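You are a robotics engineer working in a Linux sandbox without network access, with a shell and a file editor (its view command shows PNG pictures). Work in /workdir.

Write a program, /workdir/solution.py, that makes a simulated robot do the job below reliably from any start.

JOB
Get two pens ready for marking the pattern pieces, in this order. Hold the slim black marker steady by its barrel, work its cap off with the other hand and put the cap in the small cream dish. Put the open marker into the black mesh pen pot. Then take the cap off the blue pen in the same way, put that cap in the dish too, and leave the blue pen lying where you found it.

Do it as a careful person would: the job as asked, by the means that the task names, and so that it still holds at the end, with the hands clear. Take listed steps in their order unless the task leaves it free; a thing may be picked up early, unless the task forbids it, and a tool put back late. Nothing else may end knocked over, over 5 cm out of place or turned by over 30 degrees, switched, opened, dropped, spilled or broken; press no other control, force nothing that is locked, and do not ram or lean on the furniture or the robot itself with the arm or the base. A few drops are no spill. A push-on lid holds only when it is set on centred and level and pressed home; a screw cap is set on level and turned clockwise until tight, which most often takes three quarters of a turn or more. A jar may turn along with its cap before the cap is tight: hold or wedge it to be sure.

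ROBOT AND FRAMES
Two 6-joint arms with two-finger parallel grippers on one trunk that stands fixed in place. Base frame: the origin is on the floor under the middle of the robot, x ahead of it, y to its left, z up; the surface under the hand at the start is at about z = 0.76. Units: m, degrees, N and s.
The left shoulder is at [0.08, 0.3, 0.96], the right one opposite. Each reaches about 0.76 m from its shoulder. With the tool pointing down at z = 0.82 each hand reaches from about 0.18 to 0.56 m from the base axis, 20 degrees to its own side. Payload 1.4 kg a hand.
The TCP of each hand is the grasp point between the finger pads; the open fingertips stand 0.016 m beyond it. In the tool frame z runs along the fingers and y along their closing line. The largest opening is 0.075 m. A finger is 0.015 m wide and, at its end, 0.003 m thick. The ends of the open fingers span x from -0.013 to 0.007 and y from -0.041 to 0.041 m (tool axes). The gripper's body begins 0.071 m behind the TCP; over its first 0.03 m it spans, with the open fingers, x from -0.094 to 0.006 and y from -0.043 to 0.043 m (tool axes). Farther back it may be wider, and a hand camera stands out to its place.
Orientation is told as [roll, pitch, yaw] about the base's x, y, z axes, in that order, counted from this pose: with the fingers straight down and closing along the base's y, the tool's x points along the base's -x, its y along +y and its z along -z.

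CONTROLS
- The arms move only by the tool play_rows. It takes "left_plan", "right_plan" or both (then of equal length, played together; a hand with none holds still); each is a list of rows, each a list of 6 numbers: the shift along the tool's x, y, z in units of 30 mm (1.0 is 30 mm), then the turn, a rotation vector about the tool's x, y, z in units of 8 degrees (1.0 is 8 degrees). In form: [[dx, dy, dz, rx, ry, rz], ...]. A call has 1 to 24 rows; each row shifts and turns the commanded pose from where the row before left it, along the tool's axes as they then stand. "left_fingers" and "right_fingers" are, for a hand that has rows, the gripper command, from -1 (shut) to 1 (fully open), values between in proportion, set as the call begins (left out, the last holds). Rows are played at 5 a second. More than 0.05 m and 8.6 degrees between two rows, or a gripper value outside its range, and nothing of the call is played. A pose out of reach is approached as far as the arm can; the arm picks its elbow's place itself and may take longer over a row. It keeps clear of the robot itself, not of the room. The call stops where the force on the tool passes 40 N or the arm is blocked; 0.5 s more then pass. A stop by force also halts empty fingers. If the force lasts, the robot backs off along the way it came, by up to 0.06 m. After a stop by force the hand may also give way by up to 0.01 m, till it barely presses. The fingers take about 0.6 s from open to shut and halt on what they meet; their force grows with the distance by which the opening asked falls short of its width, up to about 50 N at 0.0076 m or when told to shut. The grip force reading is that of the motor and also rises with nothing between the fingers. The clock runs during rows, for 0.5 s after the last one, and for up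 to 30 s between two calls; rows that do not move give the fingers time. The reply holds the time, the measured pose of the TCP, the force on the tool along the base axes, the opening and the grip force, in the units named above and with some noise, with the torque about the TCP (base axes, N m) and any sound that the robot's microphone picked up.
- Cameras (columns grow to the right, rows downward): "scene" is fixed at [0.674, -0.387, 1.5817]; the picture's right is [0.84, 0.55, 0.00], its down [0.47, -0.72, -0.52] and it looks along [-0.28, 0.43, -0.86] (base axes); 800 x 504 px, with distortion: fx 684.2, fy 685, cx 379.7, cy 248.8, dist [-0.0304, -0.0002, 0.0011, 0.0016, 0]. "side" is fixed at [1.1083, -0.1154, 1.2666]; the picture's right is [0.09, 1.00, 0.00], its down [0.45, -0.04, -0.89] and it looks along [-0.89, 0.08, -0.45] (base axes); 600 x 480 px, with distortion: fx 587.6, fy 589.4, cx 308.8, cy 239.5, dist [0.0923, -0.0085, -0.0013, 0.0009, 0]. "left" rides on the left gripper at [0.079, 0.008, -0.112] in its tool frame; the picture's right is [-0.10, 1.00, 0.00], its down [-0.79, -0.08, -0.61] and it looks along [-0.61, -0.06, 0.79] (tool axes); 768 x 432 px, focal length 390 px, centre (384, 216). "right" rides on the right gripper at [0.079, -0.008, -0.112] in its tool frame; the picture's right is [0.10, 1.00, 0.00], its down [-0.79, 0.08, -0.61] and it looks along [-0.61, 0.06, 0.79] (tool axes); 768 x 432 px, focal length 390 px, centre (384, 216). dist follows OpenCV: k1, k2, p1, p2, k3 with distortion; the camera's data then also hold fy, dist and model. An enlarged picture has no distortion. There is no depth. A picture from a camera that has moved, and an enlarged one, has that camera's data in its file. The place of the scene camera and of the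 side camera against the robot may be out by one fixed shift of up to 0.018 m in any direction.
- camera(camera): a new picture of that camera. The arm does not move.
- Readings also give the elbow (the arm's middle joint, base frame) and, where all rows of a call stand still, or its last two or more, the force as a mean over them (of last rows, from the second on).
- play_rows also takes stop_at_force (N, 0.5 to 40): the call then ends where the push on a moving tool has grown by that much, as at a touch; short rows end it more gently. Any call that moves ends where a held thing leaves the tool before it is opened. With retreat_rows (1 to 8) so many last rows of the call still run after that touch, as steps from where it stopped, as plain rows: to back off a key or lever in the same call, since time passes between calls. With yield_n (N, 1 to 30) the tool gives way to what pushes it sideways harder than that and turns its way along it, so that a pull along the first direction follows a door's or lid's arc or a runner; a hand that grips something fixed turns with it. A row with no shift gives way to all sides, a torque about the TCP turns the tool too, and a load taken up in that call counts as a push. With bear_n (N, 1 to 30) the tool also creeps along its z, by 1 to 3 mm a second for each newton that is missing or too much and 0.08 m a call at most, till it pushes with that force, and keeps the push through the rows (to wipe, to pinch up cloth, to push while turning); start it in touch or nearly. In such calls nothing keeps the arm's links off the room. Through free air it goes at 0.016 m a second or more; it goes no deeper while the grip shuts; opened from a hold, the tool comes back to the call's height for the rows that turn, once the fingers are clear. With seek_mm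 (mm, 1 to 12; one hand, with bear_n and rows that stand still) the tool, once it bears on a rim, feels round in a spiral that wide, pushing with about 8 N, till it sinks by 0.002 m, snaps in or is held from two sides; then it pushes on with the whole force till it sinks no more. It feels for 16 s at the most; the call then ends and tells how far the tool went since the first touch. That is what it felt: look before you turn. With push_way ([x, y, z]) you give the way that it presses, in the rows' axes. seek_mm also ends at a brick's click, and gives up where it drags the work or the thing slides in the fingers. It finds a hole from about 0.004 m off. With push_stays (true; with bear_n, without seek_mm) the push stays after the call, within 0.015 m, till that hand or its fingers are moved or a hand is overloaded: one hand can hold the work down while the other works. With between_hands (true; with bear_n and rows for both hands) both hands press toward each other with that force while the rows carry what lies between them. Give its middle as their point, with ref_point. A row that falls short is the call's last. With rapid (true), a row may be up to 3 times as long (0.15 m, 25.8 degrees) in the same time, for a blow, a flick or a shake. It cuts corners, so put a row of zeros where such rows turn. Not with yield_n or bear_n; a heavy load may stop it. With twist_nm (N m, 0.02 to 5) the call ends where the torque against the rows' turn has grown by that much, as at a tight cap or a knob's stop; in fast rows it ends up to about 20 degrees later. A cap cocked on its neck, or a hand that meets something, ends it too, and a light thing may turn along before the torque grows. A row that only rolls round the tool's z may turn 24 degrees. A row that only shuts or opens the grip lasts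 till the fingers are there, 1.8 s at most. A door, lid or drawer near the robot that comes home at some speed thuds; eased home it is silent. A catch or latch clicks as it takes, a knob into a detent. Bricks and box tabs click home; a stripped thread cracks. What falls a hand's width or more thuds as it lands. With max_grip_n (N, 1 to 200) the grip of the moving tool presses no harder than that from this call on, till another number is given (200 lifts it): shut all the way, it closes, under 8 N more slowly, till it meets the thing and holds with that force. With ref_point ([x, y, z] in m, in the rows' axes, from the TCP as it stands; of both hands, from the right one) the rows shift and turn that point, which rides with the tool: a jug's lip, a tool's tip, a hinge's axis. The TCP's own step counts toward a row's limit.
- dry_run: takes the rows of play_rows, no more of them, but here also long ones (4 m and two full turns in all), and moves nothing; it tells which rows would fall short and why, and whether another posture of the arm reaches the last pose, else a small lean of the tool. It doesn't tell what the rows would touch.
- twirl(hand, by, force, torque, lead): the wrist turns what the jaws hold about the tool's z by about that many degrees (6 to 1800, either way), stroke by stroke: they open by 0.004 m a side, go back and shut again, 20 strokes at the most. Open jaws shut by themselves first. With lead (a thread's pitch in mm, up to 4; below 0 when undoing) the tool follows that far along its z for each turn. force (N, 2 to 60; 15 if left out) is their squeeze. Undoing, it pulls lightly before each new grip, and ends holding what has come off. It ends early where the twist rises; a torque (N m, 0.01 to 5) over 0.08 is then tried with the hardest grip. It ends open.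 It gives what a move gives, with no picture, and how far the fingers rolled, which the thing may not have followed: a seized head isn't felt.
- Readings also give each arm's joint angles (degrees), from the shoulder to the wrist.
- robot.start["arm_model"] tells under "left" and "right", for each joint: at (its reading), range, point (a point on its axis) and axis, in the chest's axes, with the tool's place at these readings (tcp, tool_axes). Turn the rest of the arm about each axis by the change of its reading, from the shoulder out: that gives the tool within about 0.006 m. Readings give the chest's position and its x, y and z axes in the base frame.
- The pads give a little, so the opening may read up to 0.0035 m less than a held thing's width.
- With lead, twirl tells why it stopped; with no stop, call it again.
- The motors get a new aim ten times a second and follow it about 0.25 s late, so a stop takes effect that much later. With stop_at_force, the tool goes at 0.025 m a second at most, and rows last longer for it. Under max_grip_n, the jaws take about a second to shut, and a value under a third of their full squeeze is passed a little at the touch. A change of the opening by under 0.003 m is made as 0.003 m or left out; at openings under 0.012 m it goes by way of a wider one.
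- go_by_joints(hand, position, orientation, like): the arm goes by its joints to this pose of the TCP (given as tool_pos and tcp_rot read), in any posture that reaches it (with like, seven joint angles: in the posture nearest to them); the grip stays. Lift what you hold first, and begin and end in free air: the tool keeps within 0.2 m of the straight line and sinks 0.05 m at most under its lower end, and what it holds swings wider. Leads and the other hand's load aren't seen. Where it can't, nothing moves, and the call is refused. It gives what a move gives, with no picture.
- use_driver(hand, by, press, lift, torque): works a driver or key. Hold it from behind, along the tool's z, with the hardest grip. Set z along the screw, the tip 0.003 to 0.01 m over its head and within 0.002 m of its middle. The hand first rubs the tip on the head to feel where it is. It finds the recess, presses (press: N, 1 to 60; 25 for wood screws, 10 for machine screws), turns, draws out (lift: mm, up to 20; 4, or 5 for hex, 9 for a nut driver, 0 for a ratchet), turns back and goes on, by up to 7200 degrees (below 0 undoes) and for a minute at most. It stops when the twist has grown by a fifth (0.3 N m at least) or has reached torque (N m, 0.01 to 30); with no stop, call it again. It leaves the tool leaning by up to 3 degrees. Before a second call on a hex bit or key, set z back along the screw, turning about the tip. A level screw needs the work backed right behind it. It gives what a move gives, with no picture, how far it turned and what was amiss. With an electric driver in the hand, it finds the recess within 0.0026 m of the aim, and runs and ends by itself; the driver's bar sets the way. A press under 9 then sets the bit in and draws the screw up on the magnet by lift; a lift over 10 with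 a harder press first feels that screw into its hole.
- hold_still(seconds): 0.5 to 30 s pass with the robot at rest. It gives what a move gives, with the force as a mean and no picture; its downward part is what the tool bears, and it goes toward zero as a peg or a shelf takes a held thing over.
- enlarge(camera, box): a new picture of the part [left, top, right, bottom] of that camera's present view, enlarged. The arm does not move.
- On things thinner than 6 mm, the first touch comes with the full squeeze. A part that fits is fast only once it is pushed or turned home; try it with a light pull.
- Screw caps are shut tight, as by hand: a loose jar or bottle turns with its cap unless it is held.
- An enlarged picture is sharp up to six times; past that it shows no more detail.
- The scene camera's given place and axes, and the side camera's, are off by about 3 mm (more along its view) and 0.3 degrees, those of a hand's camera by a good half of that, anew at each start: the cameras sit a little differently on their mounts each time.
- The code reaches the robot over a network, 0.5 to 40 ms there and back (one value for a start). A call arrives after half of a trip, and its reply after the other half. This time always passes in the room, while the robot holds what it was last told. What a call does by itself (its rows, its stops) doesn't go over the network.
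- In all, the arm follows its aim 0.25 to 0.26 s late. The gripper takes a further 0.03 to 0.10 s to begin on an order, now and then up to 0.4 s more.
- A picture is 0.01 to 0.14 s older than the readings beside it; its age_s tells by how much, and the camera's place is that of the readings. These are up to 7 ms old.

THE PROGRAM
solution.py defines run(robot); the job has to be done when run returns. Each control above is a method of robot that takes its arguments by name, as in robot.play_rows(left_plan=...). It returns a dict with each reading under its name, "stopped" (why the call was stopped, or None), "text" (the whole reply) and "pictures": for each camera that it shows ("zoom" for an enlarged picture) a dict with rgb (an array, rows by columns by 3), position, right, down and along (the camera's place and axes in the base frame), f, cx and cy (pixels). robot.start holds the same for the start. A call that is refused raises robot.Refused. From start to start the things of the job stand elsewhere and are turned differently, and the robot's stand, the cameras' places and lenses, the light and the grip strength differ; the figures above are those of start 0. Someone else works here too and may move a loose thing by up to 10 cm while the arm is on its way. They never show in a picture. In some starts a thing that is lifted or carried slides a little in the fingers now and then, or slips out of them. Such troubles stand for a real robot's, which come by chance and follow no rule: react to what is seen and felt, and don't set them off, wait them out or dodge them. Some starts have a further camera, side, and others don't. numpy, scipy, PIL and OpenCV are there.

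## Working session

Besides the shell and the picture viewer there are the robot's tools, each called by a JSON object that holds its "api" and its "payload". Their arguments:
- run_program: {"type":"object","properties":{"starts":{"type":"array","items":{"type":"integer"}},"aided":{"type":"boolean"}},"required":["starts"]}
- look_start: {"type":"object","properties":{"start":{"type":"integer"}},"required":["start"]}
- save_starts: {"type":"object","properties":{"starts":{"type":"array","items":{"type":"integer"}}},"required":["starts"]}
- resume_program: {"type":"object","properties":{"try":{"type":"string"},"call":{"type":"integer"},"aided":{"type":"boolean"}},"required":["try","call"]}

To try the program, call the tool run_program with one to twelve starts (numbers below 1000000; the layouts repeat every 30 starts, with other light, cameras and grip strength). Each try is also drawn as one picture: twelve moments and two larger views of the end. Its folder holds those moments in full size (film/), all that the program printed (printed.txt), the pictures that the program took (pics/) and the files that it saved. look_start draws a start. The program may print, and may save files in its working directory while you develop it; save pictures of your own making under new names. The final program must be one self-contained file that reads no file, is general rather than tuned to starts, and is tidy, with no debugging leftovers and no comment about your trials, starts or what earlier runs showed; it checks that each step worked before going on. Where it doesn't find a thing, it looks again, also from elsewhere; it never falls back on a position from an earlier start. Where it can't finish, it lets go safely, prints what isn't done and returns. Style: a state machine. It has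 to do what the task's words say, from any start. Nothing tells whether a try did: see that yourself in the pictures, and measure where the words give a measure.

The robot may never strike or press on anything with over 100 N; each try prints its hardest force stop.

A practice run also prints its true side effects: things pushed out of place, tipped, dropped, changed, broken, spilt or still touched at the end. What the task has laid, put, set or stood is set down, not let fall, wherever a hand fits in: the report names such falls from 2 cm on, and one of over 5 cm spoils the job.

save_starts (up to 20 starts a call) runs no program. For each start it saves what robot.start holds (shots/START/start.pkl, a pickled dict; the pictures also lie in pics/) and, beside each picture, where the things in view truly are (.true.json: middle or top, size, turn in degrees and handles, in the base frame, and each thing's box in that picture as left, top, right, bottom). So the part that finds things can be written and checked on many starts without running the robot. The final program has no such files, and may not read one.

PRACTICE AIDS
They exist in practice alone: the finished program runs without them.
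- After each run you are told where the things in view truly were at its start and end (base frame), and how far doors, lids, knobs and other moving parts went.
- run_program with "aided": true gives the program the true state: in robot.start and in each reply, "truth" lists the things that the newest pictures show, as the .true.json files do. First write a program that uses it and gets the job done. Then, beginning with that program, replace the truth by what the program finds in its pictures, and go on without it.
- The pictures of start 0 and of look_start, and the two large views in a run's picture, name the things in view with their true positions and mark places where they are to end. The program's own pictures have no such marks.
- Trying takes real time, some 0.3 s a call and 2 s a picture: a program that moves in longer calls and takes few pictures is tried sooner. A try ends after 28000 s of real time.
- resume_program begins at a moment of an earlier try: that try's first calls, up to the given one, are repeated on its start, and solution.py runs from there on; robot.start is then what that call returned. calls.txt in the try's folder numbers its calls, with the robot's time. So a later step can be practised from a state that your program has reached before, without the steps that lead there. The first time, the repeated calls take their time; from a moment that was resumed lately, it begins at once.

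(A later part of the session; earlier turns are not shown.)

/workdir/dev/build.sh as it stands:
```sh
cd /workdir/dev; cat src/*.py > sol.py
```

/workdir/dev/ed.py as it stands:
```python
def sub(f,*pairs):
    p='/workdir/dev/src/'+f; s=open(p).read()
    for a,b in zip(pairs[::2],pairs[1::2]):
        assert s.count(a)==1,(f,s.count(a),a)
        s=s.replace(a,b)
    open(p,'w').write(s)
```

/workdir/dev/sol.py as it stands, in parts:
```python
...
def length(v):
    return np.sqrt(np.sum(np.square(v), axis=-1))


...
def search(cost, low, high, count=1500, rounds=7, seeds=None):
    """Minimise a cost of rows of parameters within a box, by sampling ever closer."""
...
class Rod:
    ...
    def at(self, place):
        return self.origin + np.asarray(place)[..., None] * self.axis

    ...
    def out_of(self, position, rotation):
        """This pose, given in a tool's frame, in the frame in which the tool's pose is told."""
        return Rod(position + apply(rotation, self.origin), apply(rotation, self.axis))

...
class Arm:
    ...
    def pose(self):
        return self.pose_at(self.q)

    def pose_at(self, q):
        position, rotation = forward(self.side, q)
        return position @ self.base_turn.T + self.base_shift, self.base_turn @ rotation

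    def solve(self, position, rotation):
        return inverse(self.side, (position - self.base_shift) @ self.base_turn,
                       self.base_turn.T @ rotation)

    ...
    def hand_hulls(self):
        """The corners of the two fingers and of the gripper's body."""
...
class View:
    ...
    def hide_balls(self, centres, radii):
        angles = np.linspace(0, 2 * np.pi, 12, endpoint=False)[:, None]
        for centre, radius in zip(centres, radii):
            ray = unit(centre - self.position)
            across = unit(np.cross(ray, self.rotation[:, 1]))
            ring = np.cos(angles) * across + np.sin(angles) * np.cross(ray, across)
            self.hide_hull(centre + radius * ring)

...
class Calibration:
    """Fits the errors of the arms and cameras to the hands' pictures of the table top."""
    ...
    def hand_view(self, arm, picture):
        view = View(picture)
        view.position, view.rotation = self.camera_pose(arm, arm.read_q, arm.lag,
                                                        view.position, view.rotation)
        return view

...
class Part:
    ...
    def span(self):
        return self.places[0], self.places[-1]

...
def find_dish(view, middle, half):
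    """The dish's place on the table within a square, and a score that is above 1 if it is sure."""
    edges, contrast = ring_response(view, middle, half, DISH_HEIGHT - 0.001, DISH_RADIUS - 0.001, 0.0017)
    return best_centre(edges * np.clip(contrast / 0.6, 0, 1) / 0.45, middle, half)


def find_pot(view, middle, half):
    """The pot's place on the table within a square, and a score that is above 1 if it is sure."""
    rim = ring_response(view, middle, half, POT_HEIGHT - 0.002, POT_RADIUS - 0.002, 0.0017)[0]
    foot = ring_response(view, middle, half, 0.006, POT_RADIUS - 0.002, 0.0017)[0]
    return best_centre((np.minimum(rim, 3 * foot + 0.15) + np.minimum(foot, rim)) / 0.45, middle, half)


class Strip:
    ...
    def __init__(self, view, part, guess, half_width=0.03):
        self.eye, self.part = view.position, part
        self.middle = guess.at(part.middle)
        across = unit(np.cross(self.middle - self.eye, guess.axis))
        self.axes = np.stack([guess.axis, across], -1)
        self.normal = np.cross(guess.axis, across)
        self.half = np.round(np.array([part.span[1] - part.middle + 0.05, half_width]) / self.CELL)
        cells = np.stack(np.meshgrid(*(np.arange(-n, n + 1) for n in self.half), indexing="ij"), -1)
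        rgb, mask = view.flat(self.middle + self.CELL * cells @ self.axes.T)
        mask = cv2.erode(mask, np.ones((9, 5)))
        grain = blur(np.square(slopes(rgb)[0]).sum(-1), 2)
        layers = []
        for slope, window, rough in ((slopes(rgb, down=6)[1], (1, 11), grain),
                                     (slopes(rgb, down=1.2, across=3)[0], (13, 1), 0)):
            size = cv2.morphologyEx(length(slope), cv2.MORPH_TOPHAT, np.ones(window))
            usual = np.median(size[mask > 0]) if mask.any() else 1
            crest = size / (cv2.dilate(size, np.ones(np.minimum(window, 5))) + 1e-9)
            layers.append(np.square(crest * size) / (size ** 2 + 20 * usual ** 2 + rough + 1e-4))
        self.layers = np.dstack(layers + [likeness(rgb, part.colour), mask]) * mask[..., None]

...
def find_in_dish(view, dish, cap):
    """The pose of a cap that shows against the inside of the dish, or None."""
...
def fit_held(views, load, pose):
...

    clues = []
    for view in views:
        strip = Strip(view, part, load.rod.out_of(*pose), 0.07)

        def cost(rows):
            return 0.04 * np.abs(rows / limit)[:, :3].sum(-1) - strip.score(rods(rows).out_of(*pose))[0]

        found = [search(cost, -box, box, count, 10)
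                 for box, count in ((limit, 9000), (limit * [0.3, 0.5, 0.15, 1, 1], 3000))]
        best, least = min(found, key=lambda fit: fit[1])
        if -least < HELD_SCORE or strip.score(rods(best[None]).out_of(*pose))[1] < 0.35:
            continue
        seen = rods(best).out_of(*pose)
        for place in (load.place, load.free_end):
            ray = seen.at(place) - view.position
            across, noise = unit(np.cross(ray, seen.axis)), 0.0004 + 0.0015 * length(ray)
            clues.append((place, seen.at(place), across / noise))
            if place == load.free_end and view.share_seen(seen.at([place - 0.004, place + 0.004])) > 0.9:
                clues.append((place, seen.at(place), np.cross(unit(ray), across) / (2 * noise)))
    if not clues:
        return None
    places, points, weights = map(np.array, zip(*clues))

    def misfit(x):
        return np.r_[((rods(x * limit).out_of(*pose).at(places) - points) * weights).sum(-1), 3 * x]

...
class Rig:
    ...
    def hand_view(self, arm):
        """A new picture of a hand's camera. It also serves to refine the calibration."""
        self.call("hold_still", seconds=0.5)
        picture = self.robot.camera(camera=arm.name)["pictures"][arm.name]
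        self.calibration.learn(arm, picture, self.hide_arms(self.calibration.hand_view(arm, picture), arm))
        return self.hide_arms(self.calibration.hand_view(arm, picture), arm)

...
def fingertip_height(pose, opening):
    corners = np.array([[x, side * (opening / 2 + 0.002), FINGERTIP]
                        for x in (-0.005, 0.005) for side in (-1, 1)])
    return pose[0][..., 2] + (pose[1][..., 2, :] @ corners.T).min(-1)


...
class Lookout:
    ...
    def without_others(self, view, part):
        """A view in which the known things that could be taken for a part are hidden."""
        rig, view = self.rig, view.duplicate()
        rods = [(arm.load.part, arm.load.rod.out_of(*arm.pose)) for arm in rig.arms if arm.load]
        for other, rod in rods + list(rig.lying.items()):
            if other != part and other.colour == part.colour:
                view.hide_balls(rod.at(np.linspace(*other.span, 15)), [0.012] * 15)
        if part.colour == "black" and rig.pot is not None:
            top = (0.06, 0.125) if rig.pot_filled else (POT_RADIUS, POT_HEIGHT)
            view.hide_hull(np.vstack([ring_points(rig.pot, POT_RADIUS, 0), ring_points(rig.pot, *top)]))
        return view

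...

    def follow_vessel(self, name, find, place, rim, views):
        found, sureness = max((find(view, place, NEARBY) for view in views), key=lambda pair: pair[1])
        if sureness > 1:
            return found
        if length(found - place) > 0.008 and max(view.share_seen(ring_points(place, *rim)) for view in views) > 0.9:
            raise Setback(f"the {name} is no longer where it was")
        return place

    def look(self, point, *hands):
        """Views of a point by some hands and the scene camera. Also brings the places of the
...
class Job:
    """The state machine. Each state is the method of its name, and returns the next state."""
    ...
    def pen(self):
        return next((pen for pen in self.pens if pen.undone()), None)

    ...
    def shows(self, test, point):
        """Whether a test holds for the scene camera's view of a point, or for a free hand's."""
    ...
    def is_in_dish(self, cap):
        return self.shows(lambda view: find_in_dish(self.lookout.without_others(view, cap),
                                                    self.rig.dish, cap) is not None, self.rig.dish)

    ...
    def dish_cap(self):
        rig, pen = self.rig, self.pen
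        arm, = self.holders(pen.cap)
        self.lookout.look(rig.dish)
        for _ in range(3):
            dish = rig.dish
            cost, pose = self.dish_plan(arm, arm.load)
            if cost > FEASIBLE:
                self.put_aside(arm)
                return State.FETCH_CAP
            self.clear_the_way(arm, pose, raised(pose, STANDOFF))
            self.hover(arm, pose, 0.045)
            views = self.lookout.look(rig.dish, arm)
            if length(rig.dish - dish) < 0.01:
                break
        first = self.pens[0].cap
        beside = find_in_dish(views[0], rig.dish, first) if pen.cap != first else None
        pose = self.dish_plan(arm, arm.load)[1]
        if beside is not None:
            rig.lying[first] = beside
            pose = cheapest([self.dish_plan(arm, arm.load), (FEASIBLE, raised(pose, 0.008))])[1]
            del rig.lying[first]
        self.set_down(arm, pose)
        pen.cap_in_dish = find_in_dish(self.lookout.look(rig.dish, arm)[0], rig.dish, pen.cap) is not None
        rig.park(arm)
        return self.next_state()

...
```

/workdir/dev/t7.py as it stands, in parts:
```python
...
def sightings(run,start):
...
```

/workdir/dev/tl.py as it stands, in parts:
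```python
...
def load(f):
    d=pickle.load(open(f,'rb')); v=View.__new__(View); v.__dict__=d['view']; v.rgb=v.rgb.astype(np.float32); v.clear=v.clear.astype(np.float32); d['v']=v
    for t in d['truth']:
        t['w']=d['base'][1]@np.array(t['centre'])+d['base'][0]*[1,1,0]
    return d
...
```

View /workdir/dev/v.png

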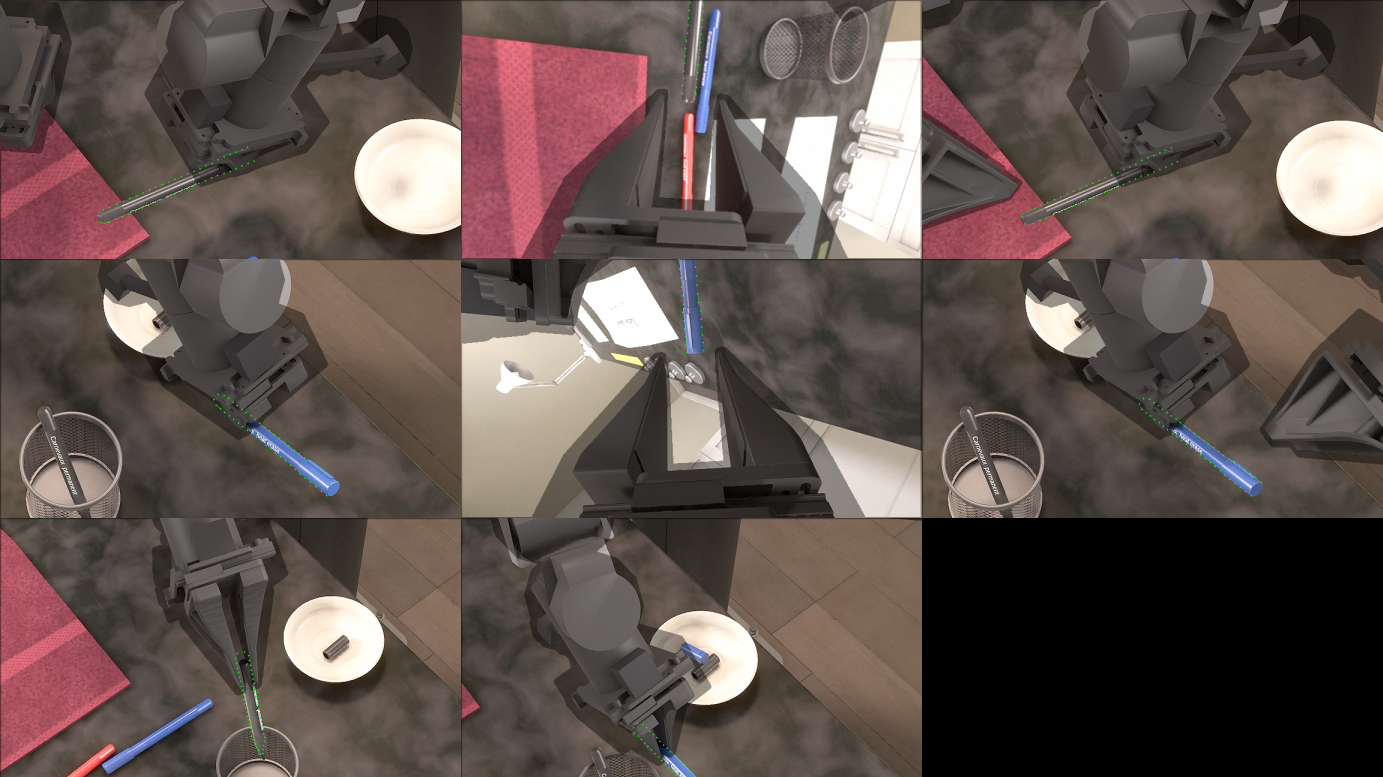

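```bash
cd /workdir/dev; python3 - <<'E'
from ed import sub
sub('e_find.py','0.0004 + 0.0015 * length(ray)','0.0006 + 0.002 * length(ray)','.sum(-1), 3 * x]','.sum(-1),\n                     x * [5, 4, 8, 2, 2]]',
'np.minimum(foot, rim)) / 0.45','np.minimum(foot, rim)) / 0.65','np.clip(contrast / 0.6, 0, 1) / 0.45','np.clip(contrast / 0.6, 0, 1) / 0.4',
'''        found = [search(cost, -box, box, count, 10)
                 for box, count in ((limit, 9000), (limit * [0.3, 0.5, 0.15, 1, 1], 3000))]
''','''        boxes = [(limit * [-0.3, -0.5, -0.15, -1, -1], limit * [0.3, 0.5, 0.15, 1, 1]),
                 (-limit, limit * [1, 1, 0, 1, 1]), (-limit * [1, 1, 0, 1, 1], limit)]
        found = [search(cost, *box, 8000, 10) for box in boxes]
''')
sub('h_look.py','''        for other, rod in rods + list(rig.lying.items()):
            if other != part and other.colour == part.colour:
                view.hide_balls(rod.at(np.linspace(*other.span, 15)), [0.012] * 15)
''','''        rods += [(other, rod) for other, rod in rig.lying.items()
                 if other != part and other.colour == part.colour]
        for other, rod in rods:
            view.hide_balls(rod.at(np.linspace(*other.span, 15)), [0.012] * 15)
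''')
sub('i_job.py','find_in_dish(views[0], rig.dish, first) if','self.lookout.cap_in_dish(first, views[0]) if',
'''        return self.shows(lambda view: find_in_dish(self.lookout.without_others(view, cap),
                                                    self.rig.dish, cap) is not None, self.rig.dish)''','''        return self.shows(lambda view: self.lookout.cap_in_dish(cap, view), self.rig.dish)''',
'find_in_dish(self.lookout.look(rig.dish, arm)[0], rig.dish, pen.cap) is not None','self.lookout.cap_in_dish(pen.cap, self.lookout.look(rig.dish, arm)[0]) is not None')
sub('h_look.py','''    def follow_vessel(''','''    def cap_in_dish(self, cap, view):
        return find_in_dish(self.without_others(view, cap), self.rig.dish, cap)

    def follow_vessel(''')
E
sh build.sh; cat > spy.py <<'E'
import pickle, time, copy, numpy as np, os, io, builtins
NAMES={'black':'pattern marker','blue':'blue fabric pen','red':'red fabric pen'}
class Spy:
    """logs calls and truth for development"""
    def __init__(s,robot):
        s.r=robot; s.start=robot.start; s.Refused=robot.Refused; s.n=0; s.log=[]; s.truth=s.things(robot.start); s.t=0
        s.off=np.zeros(3); s.known={}; s.before=None; s.job=None; s.out=open('dbg.txt','w'); s.note_moves()
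    def P(s,*a): print(f'[{s.n}]',*a,file=s.out,flush=True)
    def things(s,r):
        t=r.get('truth') or []
        return t if isinstance(t,list) else t['things']
    def note_moves(s):
        held=[NAMES[a.load.part.colour] for a in s.job.rig.arms if a.load] if s.job else []
        for t in s.truth:
            n=t['name']
            if n in ('pen cap','pattern weight') or 'moves' in t: continue
            o=s.known.get(n)
            if n in held: s.known.pop(n,None); continue
            if o is None: s.known[n]=t; continue
            d=np.subtract(t['centre'],o['centre']); dy=(t.get('yaw',0)-o.get('yaw',0)+90)%180-90
            if np.abs(d).max()>(.012 if n=='pattern marker' and t['centre'][2]>.8 else .0035) or ('fabric pen' in n and abs(dy)>4): s.P('MOVED',n,1000*d,dy); s.known[n]=t
    def __getattr__(s,name):
        def f(**k):
            if s.before: s.before(s,name,k)
            s.n+=1
            try: r=getattr(s.r,name)(**k)
            except s.Refused as e: s.P('REFUSED',name,e); raise
            if r.get('pictures'): s.truth=s.things(r); s.note_moves()
            if r.get('stopped') or r.get('heard'): s.P('STOP' if r.get('stopped') else 'HEARD',r.get('stopped') or '',r.get('heard') or '',r.get('left_gripper_width'),r.get('right_gripper_width'))
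            s.t=r.get('time_s',s.t)
            s.log.append((s.n,name,k,{a:b for a,b in r.items() if a!='pictures'}))
            return r
        return f
    def save_view(s,tag,v,rig,**more):
        d=dict(v.__dict__); d['rgb']=np.clip(v.rgb,0,255).astype(np.float16 if tag=='over' else np.uint8); d['clear']=v.clear.astype(np.uint8)
        arms={a.name:dict(q=a.q,pose=a.pose,opening=a.opening,hulls=a.hand_hulls(),load=None if a.load is None else (a.load.part.name,a.load.part.span,a.load.rod.origin,a.load.rod.axis,a.load.place)) for a in rig.arms}
        pickle.dump(dict(view=d,truth=s.truth,arms=arms,base=(s.off,np.eye(3)),dish=rig.dish,pot=rig.pot,state=s.job.state.name,**more),open(f'v{s.n:03d}_{tag}.pkl','wb'))
class Pk(pickle.Pickler):
    big={}
    def persistent_id(s,o):
        if isinstance(o,Spy): return 'robot'
        if isinstance(o,np.ndarray) and o.size>200000:
            if id(o) not in s.big: s.big[id(o)]=o; np.save(f'big{id(o)}.npy',o)
            return f'big{id(o)}.npy'
def load_job(f,spy):
    class U(pickle.Unpickler):
        def persistent_load(s,p): return spy if p=='robot' else np.load(os.path.dirname(f)+'/'+p)
    job,spy.off,spy.n=U(open(f,'rb')).load(); return job
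def hook(sol,spy):
    np.set_printoptions(precision=1,suppress=True,linewidth=200)
    P=spy.P; L=sol.length
    def after(cls,name,fn):
        o=getattr(cls,name)
        def w(*a,**k): r=o(*a,**k); fn(r,*a,**k); return r
        setattr(cls,name,w)
    R=sol.Rig
    after(R,'overview',lambda v,rig:spy.save_view('over',v,rig))
    after(R,'scene_close_up',lambda v,rig,p,r:spy.save_view('zoom',v,rig,point=p))
    after(R,'hand_view',lambda v,rig,arm:spy.save_view(arm.name,v,rig))
    sol.print=lambda *a:(P('PRINT',*a),builtins.print(*a))
    st=sol.Job.step
    def step(job):
        spy.job=job; P('==',job.state.name,'%.0fs'%spy.t)
        if job.surveyed and not spy.off.any() and 'pen pot' in spy.known and 'button dish' in spy.known:
            spy.off=(job.rig.pot+job.rig.dish-spy.known['pen pot']['centre']-spy.known['button dish']['centre'])/2*[1,1,0]
        if job.surveyed: Pk(open(f'job{spy.n:03d}.pkl','wb')).dump((job,spy.off,spy.n))
        return st(job)
    sol.Job.step=step
    def err(part,rod):
        cap=part.span[0]>0
        c=[np.array(t['centre'])+spy.off for t in spy.truth if t['name']==('pen cap' if cap else NAMES[part.colour])]
        p=rod.at(.058 if cap else 0)
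        return None if not c else 1000*(min(c,key=lambda c:L(c-p))-p)
    def held(r,views,load,pose):
        e=err(load.part,(r or load).rod.out_of(*pose))
        P('  held',None if r is None else 'slide %.1f pivot %.1f'%(1000*(r.place-load.place),np.degrees(np.cross(load.rod.axis,r.rod.axis)[1])),'err',None if e is None else e@pose[1])
    after(sol,'fit_held',held)
    after(sol,'score_in_pot',lambda r,*a:P('  in pot %.2f'%r))
    after(sol,'find_in_dish',lambda r,v,d,c:P('  in dish',c.colour,None if r is None else 1000*(r.at(.058)-d)[:2]))
    after(sol.Lookout,'find_lying',lambda r,s,part,*a:P('  find',part.name,'%.2f'%r[1],None if r[0] is None else err(part,r[0])))
    after(sol.Lookout,'find_again',lambda r,s,part,rod,v:P('  again',part.name,None if r is None else (1000*(r.at(part.middle)-rod.at(part.middle)))[:2]))
    after(sol.Job,'choose_grip',lambda r,*a:P('  grip',r[0].name,r[1],round(r[2])))
    depth=[0]; oc=sol.Job.onward_cost
    def onward(job,arm,load,start):
        depth[0]+=1; r=oc(job,arm,load,start); depth[0]-=1
        if not depth[0]: P('  option',arm.name,'%.3f'%load.place,load.rod.axis,'%.1f'%r)
        return r
    sol.Job.onward_cost=onward
    for n in ('dish_plan','goal_plan'): after(sol.Job,n,lambda r,j,arm,l,n=n:depth[0] or P(' ',n,'%.1f'%r[0],np.degrees(arm.solve(*r[1])[0]).round()))
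    after(sol.Job,'meeting_plan',lambda r,j,arm,l,s:depth[0] or P('  meet %.1f'%r[0],np.degrees(r[1]).round(),(1000*arm.pose_at(r[1])[0]).round(),r[2].rod.axis))
    g=R.grip
    def grip(rig,arm):
        p=arm.pose[0]; h=sol.fingertip_height(arm.pose,arm.opening)-sol.TABLE; r=g(rig,arm); P('  shut',arm.name,arm.opening,'tips %.1f'%(1000*h),'shift',1000*(arm.pose[0]-p)); return r
    R.grip=grip
    lg=R.let_go
    def let_go(rig,arm,o):
        if arm.load: rod=arm.load.rod.out_of(*arm.pose); P('  let go',arm.load.part.name,'ends z',1000*(rod.at(arm.load.part.span)[:,2]-sol.TABLE))
        lg(rig,arm,o)
    R.let_go=let_go
    l=sol.Calibration.learn
    def learn(self,arm,picture,view):
        p0,R0=arm.pose; ok=l(self,arm,picture,view); p,Rr=arm.pose
        if ok:
            S=self.sightings[-1]; tp=self.pivot+(1+self.values[2])*(S[5]-self.pivot); v=self.hand_view(arm,picture); dR=S[6]@v.rotation.T
            e=tp+dR@(p-v.position)-p
            if L(e)>.003 or (self.count(arm)>3 and L(p-p0)>.002): P('  learn',arm.name,'change',(p-p0)*1000,'resid',e*1000)
        else: P('  learn',arm.name,'failed')
        return ok
    sol.Calibration.learn=learn
E
cat > wrapper.py <<'E'
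import sys; sys.path.insert(0,'/workdir/dev')
import sol, spy as S, numpy as np, pickle, traceback, cfg
def run(robot):
    spy=S.Spy(robot); S.hook(sol,spy)
    try:
        job=S.load_job(cfg.RESUME,spy) if robot.start['time_s']>5 else sol.Job(spy)
        spy.job=job; cfg.prepare(sol,spy,job); job.run()
    except Exception: traceback.print_exc(file=spy.out); print('CRASH')
    pickle.dump(spy.log,open('log.pkl','wb')); spy.out.close()
E
cat > cfg.py <<'E'
RESUME=''
def prepare(sol,spy,job): pass
E
cp wrapper.py ../solution.py
```

```text
(no output)
```

{"api": "run_program", "payload": {"starts": [0], "aided": true}}

```text
start 0: the program ran to its end; ended at 324 s after 209 calls; force stops 0; side effects: none; picture: runs/009_start0/film.png
truly, at the start (base frame, m): pattern marker middle [0.587, 0.116, 0.766], turned -135.0 degrees; button dish middle [0.418, 0.05, 0.776], turned -64.0 degrees; pen pot middle [0.609, -0.04, 0.809], turned -73.0 degrees; blue fabric pen middle [0.512, -0.149, 0.766], turned -135.0 degrees; pen cap middle [0.551, -0.191, 0.766], turned -135.0 degrees; red fabric pen middle [0.586, -0.245, 0.766], turned -128.0 degrees; pen cap middle [0.544, 0.155, 0.766], turned -135.0 degrees; pen cap middle [0.629, -0.283, 0.766], turned -128.0 degrees; pocket welt piece middle [0.672, -0.205, 0.761], its own corners [[0.644, -0.106, 0.76], [0.573, -0.177, 0.76], [0.7, -0.304, 0.761], [0.771, -0.233, 0.76]], 100% lying open; steam iron middle [0.212, -0.614, 0.829], turned 164.0 degrees; interfacing offcut middle [0.544, -0.634, 0.766], its own corners [[0.537, -0.597, 0.766], [0.483, -0.653, 0.767], [0.559, -0.661, 0.766], [0.619, -0.645, 0.766]], 100% lying open
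truly, at the end (base frame, m): pattern marker middle [0.607, -0.041, 0.819], turned -57.0 degrees; button dish middle [0.418, 0.05, 0.776], turned -64.0 degrees; pen pot middle [0.61, -0.04, 0.809], turned -73.0 degrees; blue fabric pen middle [0.516, -0.139, 0.765], turned -137.0 degrees; red fabric pen middle [0.586, -0.245, 0.766], turned -128.0 degrees; pen cap middle [0.629, -0.283, 0.766], turned -128.0 degrees; pen cap middle [0.421, 0.058, 0.773], turned -109.0 degrees; pen cap middle [0.412, 0.026, 0.773], turned -88.0 degrees; pocket welt piece middle [0.672, -0.205, 0.761], its own corners [[0.644, -0.106, 0.76], [0.573, -0.177, 0.76], [0.7, -0.304, 0.761], [0.771, -0.233, 0.76]], 100% lying open; interfacing offcut middle [0.544, -0.634, 0.766], its own corners [[0.537, -0.597, 0.766], [0.483, -0.653, 0.767], [0.559, -0.661, 0.766], [0.619, -0.645, 0.766]], 100% lying open; steam iron middle [0.212, -0.614, 0.829], turned 164.0 degrees
truly, parts that move: spray button slides from 0 (shut) to 5 (open) mm: -0 at the start, -0 to -0 on the way, -0 at the end; steam slider slides from 0 (shut) to 10 (open) mm: 0 at the start, 0 to 0 on the way, 0 at the end; fill flap turns from 0 (shut) to 120 (open) degrees: -0 at the start, -0 to -0 on the way, -0 at the end; heat dial turns from 0 (shut) to 270 (open) degrees: 0 at the start, 0 to 0 on the way, 0 at the end; steam shot button slides from 0 (shut) to 5 (open) mm: -0 at the start, -0 to -0 on the way, -0 at the end
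The job is done.
```

```bash
cd /workdir/runs; cat 009*/dbg.txt | cut -c1-200
```

```text
[0] == SURVEY 0s
[5]   find black marker 1.24 [-4.2 -8.2 -0.1]
[5]   find blue pen 2.05 [-5.3 -4.8 -0.1]
[5]   find red pen 1.65 [-5.4 -4.2 -0.1]
[18]   learn left change [ 1.3 -0.1 -1.9] resid [ 0.3 -0.  -0.2]
[35] == FETCH_PEN 60s
[36]   find black marker 1.31 [ 1.2 -2.7 -0.1]
[36]   option left 0.060 [ 0.9 -0.  -0.3] 6.2
[36]   grip left (0.06, 0.062) 0
[42]   again black marker [ 0.4 -1. ]
[47]   again black marker [-0.2  0.7]
[52]   again black marker [ 0.4 -0.2]
[56]   shut left 0.0117 tips 1.4 shift [-0.3 -0.7  0. ]
[57] == JOIN_HANDS 85s
[59]   held slide -1.9 pivot -0.6 err [-3.7 -0.3  2.5]
[59]   meet 3.6 [-40.  57.  62.  45. -43.  20.] [396. -95. 838.] [0.7 0.  0.8]
[63]   held None err [-2.9  2.4  1.1]
[68]   held slide 0.0 pivot -0.1 err [-2.7  0.8  1.9]
[75]   shut right 0.0091 tips 74.1 shift [ 0.9 -0.5  1. ]
[75] == PULL_CAP 111s
[81] HEARD  pop 0.0117 0.0091
[81] == DISH_CAP 116s
[83]   dish_plan 0.3 [-36.  40.  98.  27.   6. -16.]
[89]   dish_plan 0.3 [-36.  40.  98.  27.   6. -15.]
[90]   let go black marker's cap ends z [14.6 15.8]
[96]   in dish black [4.1 9.3]
[97] == POT_BARREL 137s
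[102]   held slide 6.1 pivot -0.5 err [ 1.2 -0.5  4.6]
[102]   goal_plan 0.0 [25. 40. 90. -1. -0. -0.]
[110]   held slide -1.6 pivot 1.2 err [ 3.1 -3.4  2.2]
[110]   goal_plan 0.0 [25. 40. 91. -4.  0.  0.]
[113]   let go open black marker ends z [138.9   7.1]
[119]   in pot 0.78
[119] == FETCH_PEN 182s
[120]   find blue pen 2.11 [-0.4 -1.1 -0.1]
[120]   option left -0.031 [-0.8 -0.   0.5] 3.7
[120]   option right -0.028 [-0.9 -0.   0.3] 6.1
[120]   option right -0.028 [1.  0.  0.3] 4.1
[120]   grip left (-0.028, -0.048) 3
[126]   again blue pen [-0.   0.1]
[132]   again blue pen [ 0.8 -0.2]
[132]   again red pen [ 3.7 -1.9]
[137]   again blue pen [ 0.4 -0. ]
[141]   shut left 0.0091 tips 1.0 shift [-0.2 -1.6 -0.1]
[142] == JOIN_HANDS 219s
[144]   held slide 1.4 pivot -0.6 err [-0.8 -0.5  1.2]
[144]   meet 2.4 [-35.  63.  55.  51. -50.  -9.] [400. -85. 840.] [-1.   0.   0.2]
[148]   held slide -0.5 pivot 0.8 err [-0.8 -0.3  1.1]
[153]   held slide 0.0 pivot -0.2 err [0.5 0.1 1.2]
[156]   shut right 0.012 tips 32.4 shift [-1.   0.1 -2.6]
[156] == PULL_CAP 241s
[162] HEARD  pop 0.0091 0.012
[162] == DISH_CAP 245s
[164]   dish_plan 0.9 [45. 56. 66. 44. -3.  9.]
[171]   in dish black [-4.  11.1]
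[171]   dish_plan 0.9 [44. 56. 68. 43.  1.  6.]
[171]   dish_plan 4.2 [ 47.  54.  72.  45. -15.  31.]
[173]   let go blue pen's cap ends z [21.1 23. ]
[179]   in dish blue [ -2.6 -21.8]
[180] == RETURN_BARREL 276s
[185]   held slide -1.1 pivot -0.7 err [-0.4 -0.6  1.9]
[185]   goal_plan 0.6 [-45.  65.  56.  27.  -0.   3.]
[193]   held slide 2.9 pivot 0.0 err [-2.5 -0.9  2. ]
[193]   again red pen [-3.3  2.2]
[193]   goal_plan 0.5 [-46.  65.  56.  27.   1.   3.]
[194]   let go open blue pen ends z [6.7 8.2]
[200]   again open blue pen [1.7 0. ]
[200] == CHECK_ALL 312s
[204]   in dish black [5.6 8.6]
[206]   in pot 0.78
[208]   in dish blue [ -5.6 -21. ]
[209]   find open blue pen 2.13 [-0.1 -0.8 -0.6]
[209] PRINT The job is done.
```

{"api": "run_program", "payload": {"starts": [1,2,4,5,6,10], "aided": true}}

```text
start 1: the program ran to its end; ended at 335 s after 219 calls; force stops 0; side effects: none; picture: runs/010_start1/film.png
truly, at the start (base frame, m): pattern marker middle [0.551, 0.152, 0.766], turned -135.0 degrees; button dish middle [0.378, 0.037, 0.776], turned 142.0 degrees; pen pot middle [0.619, 0.038, 0.809], turned -39.0 degrees; blue fabric pen middle [0.477, -0.113, 0.766], turned -135.0 degrees; pen cap middle [0.509, 0.191, 0.766], turned -135.0 degrees; red fabric pen middle [0.55, -0.209, 0.766], turned -128.0 degrees; pen cap middle [0.516, -0.156, 0.766], turned -135.0 degrees; pen cap middle [0.594, -0.247, 0.766], turned -128.0 degrees; pocket welt piece middle [0.636, -0.17, 0.761], its own corners [[0.608, -0.071, 0.76], [0.538, -0.141, 0.76], [0.665, -0.269, 0.761], [0.735, -0.198, 0.76]], 100% lying open; steam slider middle [0.23, -0.588, 0.866], slid to 0.0 (shut 0.0, open 0.01); fill flap middle [0.247, -0.598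, 0.857], turned to -0.0 degrees (shut 0.0, open 120.0); spray button middle [0.211, -0.579, 0.877], slid to -0.0 (shut 0.0, open 0.005); interfacing offcut middle [0.508, -0.599, 0.766], its own corners [[0.502, -0.562, 0.766], [0.448, -0.618, 0.767], [0.524, -0.625, 0.766], [0.584, -0.61, 0.766]], 100% lying open; steam shot button middle [0.207, -0.595, 0.877], slid to -0.0 (shut 0.0, open 0.005); heat dial middle [0.17, -0.576, 0.836], turned to 0.0 degrees (shut 0.0, open 270.0); steam iron middle [0.177, -0.578, 0.829], turned 164.0 degrees
truly, at the end (base frame, m): pattern marker middle [0.616, 0.039, 0.82], turned -36.0 degrees; button dish middle [0.378, 0.037, 0.776], turned 142.0 degrees; pen pot middle [0.62, 0.038, 0.809], turned -39.0 degrees; blue fabric pen middle [0.484, -0.106, 0.765], turned -137.0 degrees; red fabric pen middle [0.55, -0.209, 0.766], turned -128.0 degrees; pen cap middle [0.594, -0.247, 0.766], turned -128.0 degrees; pen cap middle [0.381, 0.047, 0.773], turned -112.0 degrees; pocket welt piece middle [0.636, -0.17, 0.761], its own corners [[0.608, -0.071, 0.76], [0.538, -0.141, 0.76], [0.665, -0.269, 0.761], [0.735, -0.198, 0.76]], 100% lying open; pen cap middle [0.373, 0.018, 0.773], turned 88.0 degrees; steam slider middle [0.23, -0.588, 0.866], slid to 0.0 (shut 0.0, open 0.01); fill flap middle [0.247, -0.598, 0.857], turned to -0.0 degrees (shut 0.0, open 120.0); spray button middle [0.211, -0.579, 0.877], slid to -0.0 (shut 0.0, open 0.005); interfacing offcut middle [0.508, -0.599, 0.766], its own corners [[0.502, -0.562, 0.766], [0.448, -0.618, 0.767], [0.524, -0.625, 0.766], [0.584, -0.61, 0.766]], 100% lying open; steam shot button middle [0.207, -0.595, 0.877], slid to -0.0 (shut 0.0, open 0.005); heat dial middle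 [0.17, -0.576, 0.836], turned to 0.0 degrees (shut 0.0, open 270.0); steam iron middle [0.177, -0.578, 0.829], turned 164.0 degrees
truly, parts that move: steam slider slides from 0 (shut) to 10 (open) mm: 0 at the start, 0 to 0 on the way, 0 at the end; fill flap turns from 0 (shut) to 120 (open) degrees: -0 at the start, -0 to -0 on the way, -0 at the end; spray button slides from 0 (shut) to 5 (open) mm: -0 at the start, -0 to -0 on the way, -0 at the end; steam shot button slides from 0 (shut) to 5 (open) mm: -0 at the start, -0 to -0 on the way, -0 at the end; heat dial turns from 0 (shut) to 270 (open) degrees: 0 at the start, 0 to 0 on the way, 0 at the end
The job is done.

start 2: the program ran to its end; ended at 380 s after 241 calls; force stops 0; side effects: none; picture: runs/010_start2/film.png
truly, at the start (base frame, m): pattern marker middle [0.622, 0.081, 0.766], turned -135.0 degrees; button dish middle [0.424, -0.001, 0.776], turned -27.0 degrees; pen pot middle [0.565, -0.087, 0.809], turned 39.0 degrees; blue fabric pen middle [0.548, -0.184, 0.766], turned -135.0 degrees; pen cap middle [0.587, -0.227, 0.766], turned -135.0 degrees; red fabric pen middle [0.621, -0.28, 0.766], turned -128.0 degrees; pen cap middle [0.579, 0.12, 0.766], turned -135.0 degrees; pen cap middle [0.665, -0.318, 0.766], turned -128.0 degrees; pocket welt piece middle [0.707, -0.24, 0.761], its own corners [[0.679, -0.142, 0.76], [0.608, -0.212, 0.76], [0.735, -0.339, 0.761], [0.806, -0.269, 0.76]], 100% lying open; heat dial middle [0.241, -0.647, 0.836], turned to 0.0 degrees (shut 0.0, open 270.0); steam iron middle [0.247, -0.649, 0.829], turned 164.0 degrees
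truly, at the end (base frame, m): pattern marker middle [0.564, -0.091, 0.82], turned -158.0 degrees; button dish middle [0.423, 0.0, 0.776], turned -27.0 degrees; pen pot middle [0.565, -0.087, 0.809], turned 39.0 degrees; blue fabric pen middle [0.558, -0.181, 0.765], turned -137.0 degrees; red fabric pen middle [0.621, -0.28, 0.766], turned -128.0 degrees; pen cap middle [0.665, -0.318, 0.766], turned -128.0 degrees; pen cap middle [0.429, -0.002, 0.781], turned -42.0 degrees; pen cap middle [0.431, 0.01, 0.773], turned -108.0 degrees; pocket welt piece middle [0.707, -0.24, 0.761], its own corners [[0.679, -0.142, 0.76], [0.608, -0.212, 0.76], [0.735, -0.339, 0.761], [0.806, -0.269, 0.76]], 100% lying open; heat dial middle [0.241, -0.647, 0.836], turned to 0.0 degrees (shut 0.0, open 270.0); steam iron middle [0.247, -0.649, 0.829], turned 164.0 degrees
truly, parts that move: heat dial turns from 0 (shut) to 270 (open) degrees: 0 at the start, 0 to 0 on the way, 0 at the end; spray button slides from 0 (shut) to 5 (open) mm: -0 at the start, -0 to -0 on the way, -0 at the end; steam slider slides from 0 (shut) to 10 (open) mm: 0 at the start, 0 to 0 on the way, 0 at the end; fill flap turns from 0 (shut) to 120 (open) degrees: -0 at the start, -0 to -0 on the way, -0 at the end; steam shot button slides from 0 (shut) to 5 (open) mm: -0 at the start, -0 to -0 on the way, -0 at the end
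The job is done.

start 4: the program ran to its end; ended at 381 s after 255 calls; force stops 0; side effects: pen pot was pushed out of place; picture: runs/010_start4/film.png
truly, at the start (base frame, m): pattern marker middle [0.516, 0.116, 0.766], turned -135.0 degrees; button dish middle [0.383, 0.03, 0.776], turned -164.0 degrees; pen pot middle [0.48, -0.074, 0.809], turned -37.0 degrees; blue fabric pen middle [0.442, -0.149, 0.766], turned -135.0 degrees; red fabric pen middle [0.515, -0.245, 0.766], turned -128.0 degrees; pen cap middle [0.481, -0.191, 0.766], turned -135.0 degrees; pen cap middle [0.559, -0.283, 0.766], turned -128.0 degrees; pen cap middle [0.473, 0.155, 0.766], turned -135.0 degrees; pocket welt piece middle [0.601, -0.205, 0.761], its own corners [[0.573, -0.106, 0.76], [0.502, -0.177, 0.76], [0.629, -0.304, 0.761], [0.7, -0.233, 0.76]], 100% lying open; steam iron middle [0.141, -0.614, 0.829], turned 164.0 degrees
truly, at the end (base frame, m): pattern marker middle [0.531, -0.064, 0.82], turned 0.0 degrees; button dish middle [0.383, 0.031, 0.776], turned -164.0 degrees; pen pot middle [0.532, -0.061, 0.809], turned -40.0 degrees; blue fabric pen middle [0.472, -0.141, 0.765], turned 45.0 degrees; red fabric pen middle [0.515, -0.245, 0.766], turned -128.0 degrees; pen cap middle [0.559, -0.283, 0.766], turned -128.0 degrees; pocket welt piece middle [0.601, -0.205, 0.761], its own corners [[0.573, -0.106, 0.76], [0.502, -0.177, 0.76], [0.629, -0.304, 0.761], [0.7, -0.233, 0.76]], 100% lying open; pen cap middle [0.385, 0.044, 0.773], turned -96.0 degrees; pen cap middle [0.384, 0.017, 0.773], turned 120.0 degrees; interfacing offcut middle [0.473, -0.634, 0.766], its own corners [[0.467, -0.597, 0.766], [0.413, -0.653,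 0.767], [0.489, -0.661, 0.766], [0.548, -0.645, 0.766]], 100% lying open; pattern weight middle [0.795, 0.103, 0.775], turned -135.0 degrees
truly, parts that move: steam slider slides from 0 (shut) to 10 (open) mm: 0 at the start, 0 to 0 on the way, 0 at the end; fill flap turns from 0 (shut) to 120 (open) degrees: -0 at the start, -0 to -0 on the way, -0 at the end; spray button slides from 0 (shut) to 5 (open) mm: -0 at the start, -0 to -0 on the way, -0 at the end; steam shot button slides from 0 (shut) to 5 (open) mm: -0 at the start, -0 to -0 on the way, -0 at the end; heat dial turns from 0 (shut) to 270 (open) degrees: 0 at the start, 0 to 0 on the way, 0 at the end
Setback in PULL_CAP: a move was stopped: stopped in row 1 (left hand): the arm was blocked; the commanded pose is now the measured one
The job is done.

start 5: the program ran to its end; ended at 342 s after 217 calls; force stops 0; side effects: none; picture: runs/010_start5/film.png
truly, at the start (base frame, m): pattern marker middle [0.587, 0.046, 0.766], turned -135.0 degrees; button dish middle [0.427, -0.074, 0.776], turned -161.0 degrees; pen pot middle [0.615, -0.093, 0.809], turned -141.0 degrees; blue fabric pen middle [0.512, -0.219, 0.766], turned -135.0 degrees; pen cap middle [0.551, -0.262, 0.766], turned -135.0 degrees; red fabric pen middle [0.586, -0.315, 0.766], turned -128.0 degrees; pen cap middle [0.629, -0.353, 0.766], turned -128.0 degrees; pen cap middle [0.544, 0.085, 0.766], turned -135.0 degrees; pocket welt piece middle [0.672, -0.276, 0.761], its own corners [[0.644, -0.177, 0.76], [0.573, -0.247, 0.76], [0.7, -0.375, 0.761], [0.771, -0.304, 0.76]], 100% lying open; spray button middle [0.247, -0.685, 0.877], slid to -0.0 (shut 0.0, open 0.005); steam slider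 middle [0.266, -0.694, 0.866], slid to 0.0 (shut 0.0, open 0.01); fill flap middle [0.283, -0.704, 0.857], turned to -0.0 degrees (shut 0.0, open 120.0); steam shot button middle [0.242, -0.701, 0.877], slid to -0.0 (shut 0.0, open 0.005); heat dial middle [0.205, -0.682, 0.836], turned to 0.0 degrees (shut 0.0, open 270.0); steam iron middle [0.212, -0.684, 0.829], turned 164.0 degrees; interfacing offcut middle [0.544, -0.705, 0.766], its own corners [[0.537, -0.668, 0.766], [0.483, -0.724, 0.767], [0.559, -0.731, 0.766], [0.619, -0.716, 0.766]], 100% lying open
truly, at the end (base frame, m): pattern marker middle [0.611, -0.091, 0.82], turned -62.0 degrees; button dish middle [0.49, -0.027, 0.776], turned -161.0 degrees; pen pot middle [0.615, -0.093, 0.809], turned -141.0 degrees; blue fabric pen middle [0.517, -0.214, 0.765], turned -138.0 degrees; red fabric pen middle [0.586, -0.315, 0.766], turned -128.0 degrees; pen cap middle [0.629, -0.353, 0.766], turned -128.0 degrees; pen cap middle [0.481, -0.043, 0.773], turned -83.0 degrees; pocket welt piece middle [0.672, -0.276, 0.761], its own corners [[0.644, -0.177, 0.76], [0.573, -0.247, 0.76], [0.7, -0.375, 0.761], [0.771, -0.304, 0.76]], 100% lying open; pen cap middle [0.494, -0.016, 0.773], turned -106.0 degrees; spray button middle [0.247, -0.685, 0.877], slid to -0.0 (shut 0.0, open 0.005); steam slider middle [0.266, -0.694, 0.866], slid to 0.0 (shut 0.0, open 0.01); fill flap middle [0.283, -0.704, 0.857], turned to -0.0 degrees (shut 0.0, open 120.0); steam shot button middle [0.242, -0.701, 0.877], slid to -0.0 (shut 0.0, open 0.005); heat dial middle [0.205, -0.682, 0.836], turned to 0.0 degrees (shut 0.0, open 270.0); steam iron middle [0.212, -0.684, 0.829], turned 164.0 degrees; interfacing offcut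 middle [0.544, -0.705, 0.766], its own corners [[0.537, -0.668, 0.766], [0.483, -0.724, 0.767], [0.559, -0.731, 0.766], [0.619, -0.716, 0.766]], 100% lying open
truly, parts that move: spray button slides from 0 (shut) to 5 (open) mm: -0 at the start, -0 to -0 on the way, -0 at the end; steam slider slides from 0 (shut) to 10 (open) mm: 0 at the start, 0 to 0 on the way, 0 at the end; fill flap turns from 0 (shut) to 120 (open) degrees: -0 at the start, -0 to -0 on the way, -0 at the end; steam shot button slides from 0 (shut) to 5 (open) mm: -0 at the start, -0 to -0 on the way, -0 at the end; heat dial turns from 0 (shut) to 270 (open) degrees: 0 at the start, 0 to 0 on the way, 0 at the end
The job is done.

start 6: the program ran to its end; ended at 340 s after 230 calls; force stops 0; side effects: none; picture: runs/010_start6/film.png
truly, at the start (base frame, m): pattern marker middle [0.657, 0.116, 0.766], turned -135.0 degrees; button dish middle [0.477, 0.059, 0.776], turned -31.0 degrees; pen pot middle [0.757, 0.004, 0.809], turned 131.0 degrees; blue fabric pen middle [0.583, -0.149, 0.766], turned -135.0 degrees; pen cap middle [0.622, -0.191, 0.766], turned -135.0 degrees; pen cap middle [0.615, 0.155, 0.766], turned -135.0 degrees; red fabric pen middle [0.656, -0.245, 0.766], turned -128.0 degrees; spray button middle [0.317, -0.615, 0.877], slid to -0.0 (shut 0.0, open 0.005); pen cap middle [0.7, -0.283, 0.766], turned -128.0 degrees; fill flap middle [0.353, -0.633, 0.857], turned to -0.0 degrees (shut 0.0, open 120.0); heat dial middle [0.276, -0.612, 0.836], turned to 0.0 degrees (shut 0.0, open 270.0); steam shot button middle [0.313, -0.63, 0.877], slid to -0.0 (shut 0.0, open 0.005); steam iron middle [0.283, -0.614, 0.829], turned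 164.0 degrees; pocket welt piece middle [0.742, -0.205, 0.761], its own corners [[0.714, -0.106, 0.76], [0.644, -0.177, 0.76], [0.771, -0.304, 0.761], [0.841, -0.233, 0.76]], 100% lying open; interfacing offcut middle [0.614, -0.634, 0.766], its own corners [[0.608, -0.597, 0.766], [0.554, -0.653, 0.767], [0.63, -0.661, 0.766], [0.69, -0.645, 0.766]], 100% lying open
truly, at the end (base frame, m): pattern marker middle [0.752, 0.004, 0.82], turned 28.0 degrees; button dish middle [0.477, 0.06, 0.776], turned -31.0 degrees; pen pot middle [0.756, 0.003, 0.809], turned 130.0 degrees; blue fabric pen middle [0.59, -0.143, 0.765], turned -137.0 degrees; pen cap middle [0.48, 0.08, 0.773], turned 72.0 degrees; red fabric pen middle [0.656, -0.245, 0.766], turned -128.0 degrees; pen cap middle [0.474, 0.054, 0.773], turned -18.0 degrees; pen cap middle [0.7, -0.283, 0.766], turned -128.0 degrees; spray button middle [0.317, -0.615, 0.877], slid to -0.0 (shut 0.0, open 0.005); fill flap middle [0.353, -0.633, 0.857], turned to -0.0 degrees (shut 0.0, open 120.0); heat dial middle [0.276, -0.612, 0.836], turned to 0.0 degrees (shut 0.0, open 270.0); steam shot button middle [0.313, -0.63, 0.877], slid to -0.0 (shut 0.0, open 0.005); steam iron middle [0.283, -0.614, 0.829], turned 164.0 degrees; pocket welt piece middle [0.742, -0.205, 0.761], its own corners [[0.714, -0.106, 0.76], [0.644, -0.177, 0.76], [0.771, -0.304, 0.761], [0.841, -0.233, 0.76]], 100% lying open; interfacing offcut middle [0.614, -0.634, 0.766], its own corners [[0.608, -0.597, 0.766], [0.554, -0.653, 0.767], [0.63, -0.661, 0.766], [0.69, -0.645, 0.766]], 100% lying open
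truly, parts that move: spray button slides from 0 (shut) to 5 (open) mm: -0 at the start, -0 to -0 on the way, -0 at the end; fill flap turns from 0 (shut) to 120 (open) degrees: -0 at the start, -0 to -0 on the way, -0 at the end; heat dial turns from 0 (shut) to 270 (open) degrees: 0 at the start, 0 to 0 on the way, 0 at the end; steam shot button slides from 0 (shut) to 5 (open) mm: -0 at the start, -0 to -0 on the way, -0 at the end
The job is done.

start 10: the program ran to its end; ended at 346 s after 222 calls; force stops 0; side effects: none; picture: runs/010_start10/film.png
truly, at the start (base frame, m): pattern marker middle [0.433, 0.097, 0.766], turned -90.0 degrees; button dish middle [0.33, -0.096, 0.776], turned 125.0 degrees; pen pot middle [0.52, 0.009, 0.809], turned -43.0 degrees; blue fabric pen middle [0.567, -0.143, 0.766], turned -90.0 degrees; pen cap middle [0.375, 0.095, 0.766], turned -90.0 degrees; pattern weight middle [0.64, 0.285, 0.775], turned -90.0 degrees; pen cap middle [0.625, -0.145, 0.766], turned -90.0 degrees; red fabric pen middle [0.687, -0.159, 0.766], turned -83.0 degrees; pattern weight middle [0.715, 0.287, 0.775], turned -70.0 degrees; pen cap middle [0.745, -0.155, 0.766], turned -83.0 degrees; pocket welt piece middle [0.72, -0.07, 0.761], its own corners [[0.63, -0.02, 0.76], [0.63, -0.12, 0.76], [0.81, -0.12, 0.761], [0.81, -0.02, 0.76]], 100% lying open; pattern weight middle [0.79, 0.283, 0.775], turned -50.0 degrees
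truly, at the end (base frame, m): pattern marker middle [0.52, 0.004, 0.82], turned -71.0 degrees; button dish middle [0.332, -0.095, 0.776], turned 126.0 degrees; pen pot middle [0.52, 0.009, 0.809], turned -43.0 degrees; blue fabric pen middle [0.566, -0.132, 0.765], turned -92.0 degrees; pen cap middle [0.329, -0.114, 0.773], turned 47.0 degrees; pen cap middle [0.331, -0.085, 0.773], turned -117.0 degrees; red fabric pen middle [0.687, -0.159, 0.766], turned -83.0 degrees; pen cap middle [0.745, -0.155, 0.766], turned -83.0 degrees; pocket welt piece middle [0.72, -0.07, 0.761], its own corners [[0.63, -0.02, 0.76], [0.63, -0.12, 0.76], [0.81, -0.12, 0.761], [0.81, -0.02, 0.76]], 100% lying open; pattern weight middle [0.79, 0.283, 0.775], turned -50.0 degrees
truly, parts that move: spray button slides from 0 (shut) to 5 (open) mm: -0 at the start, -0 to -0 on the way, -0 at the end; steam slider slides from 0 (shut) to 10 (open) mm: 0 at the start, 0 to 0 on the way, 0 at the end; fill flap turns from 0 (shut) to 120 (open) degrees: -0 at the start, -0 to -0 on the way, -0 at the end; steam shot button slides from 0 (shut) to 5 (open) mm: -0 at the start, -0 to -0 on the way, -0 at the end; heat dial turns from 0 (shut) to 270 (open) degrees: 0 at the start, 0 to 0 on the way, 0 at the end
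The job is done.
```

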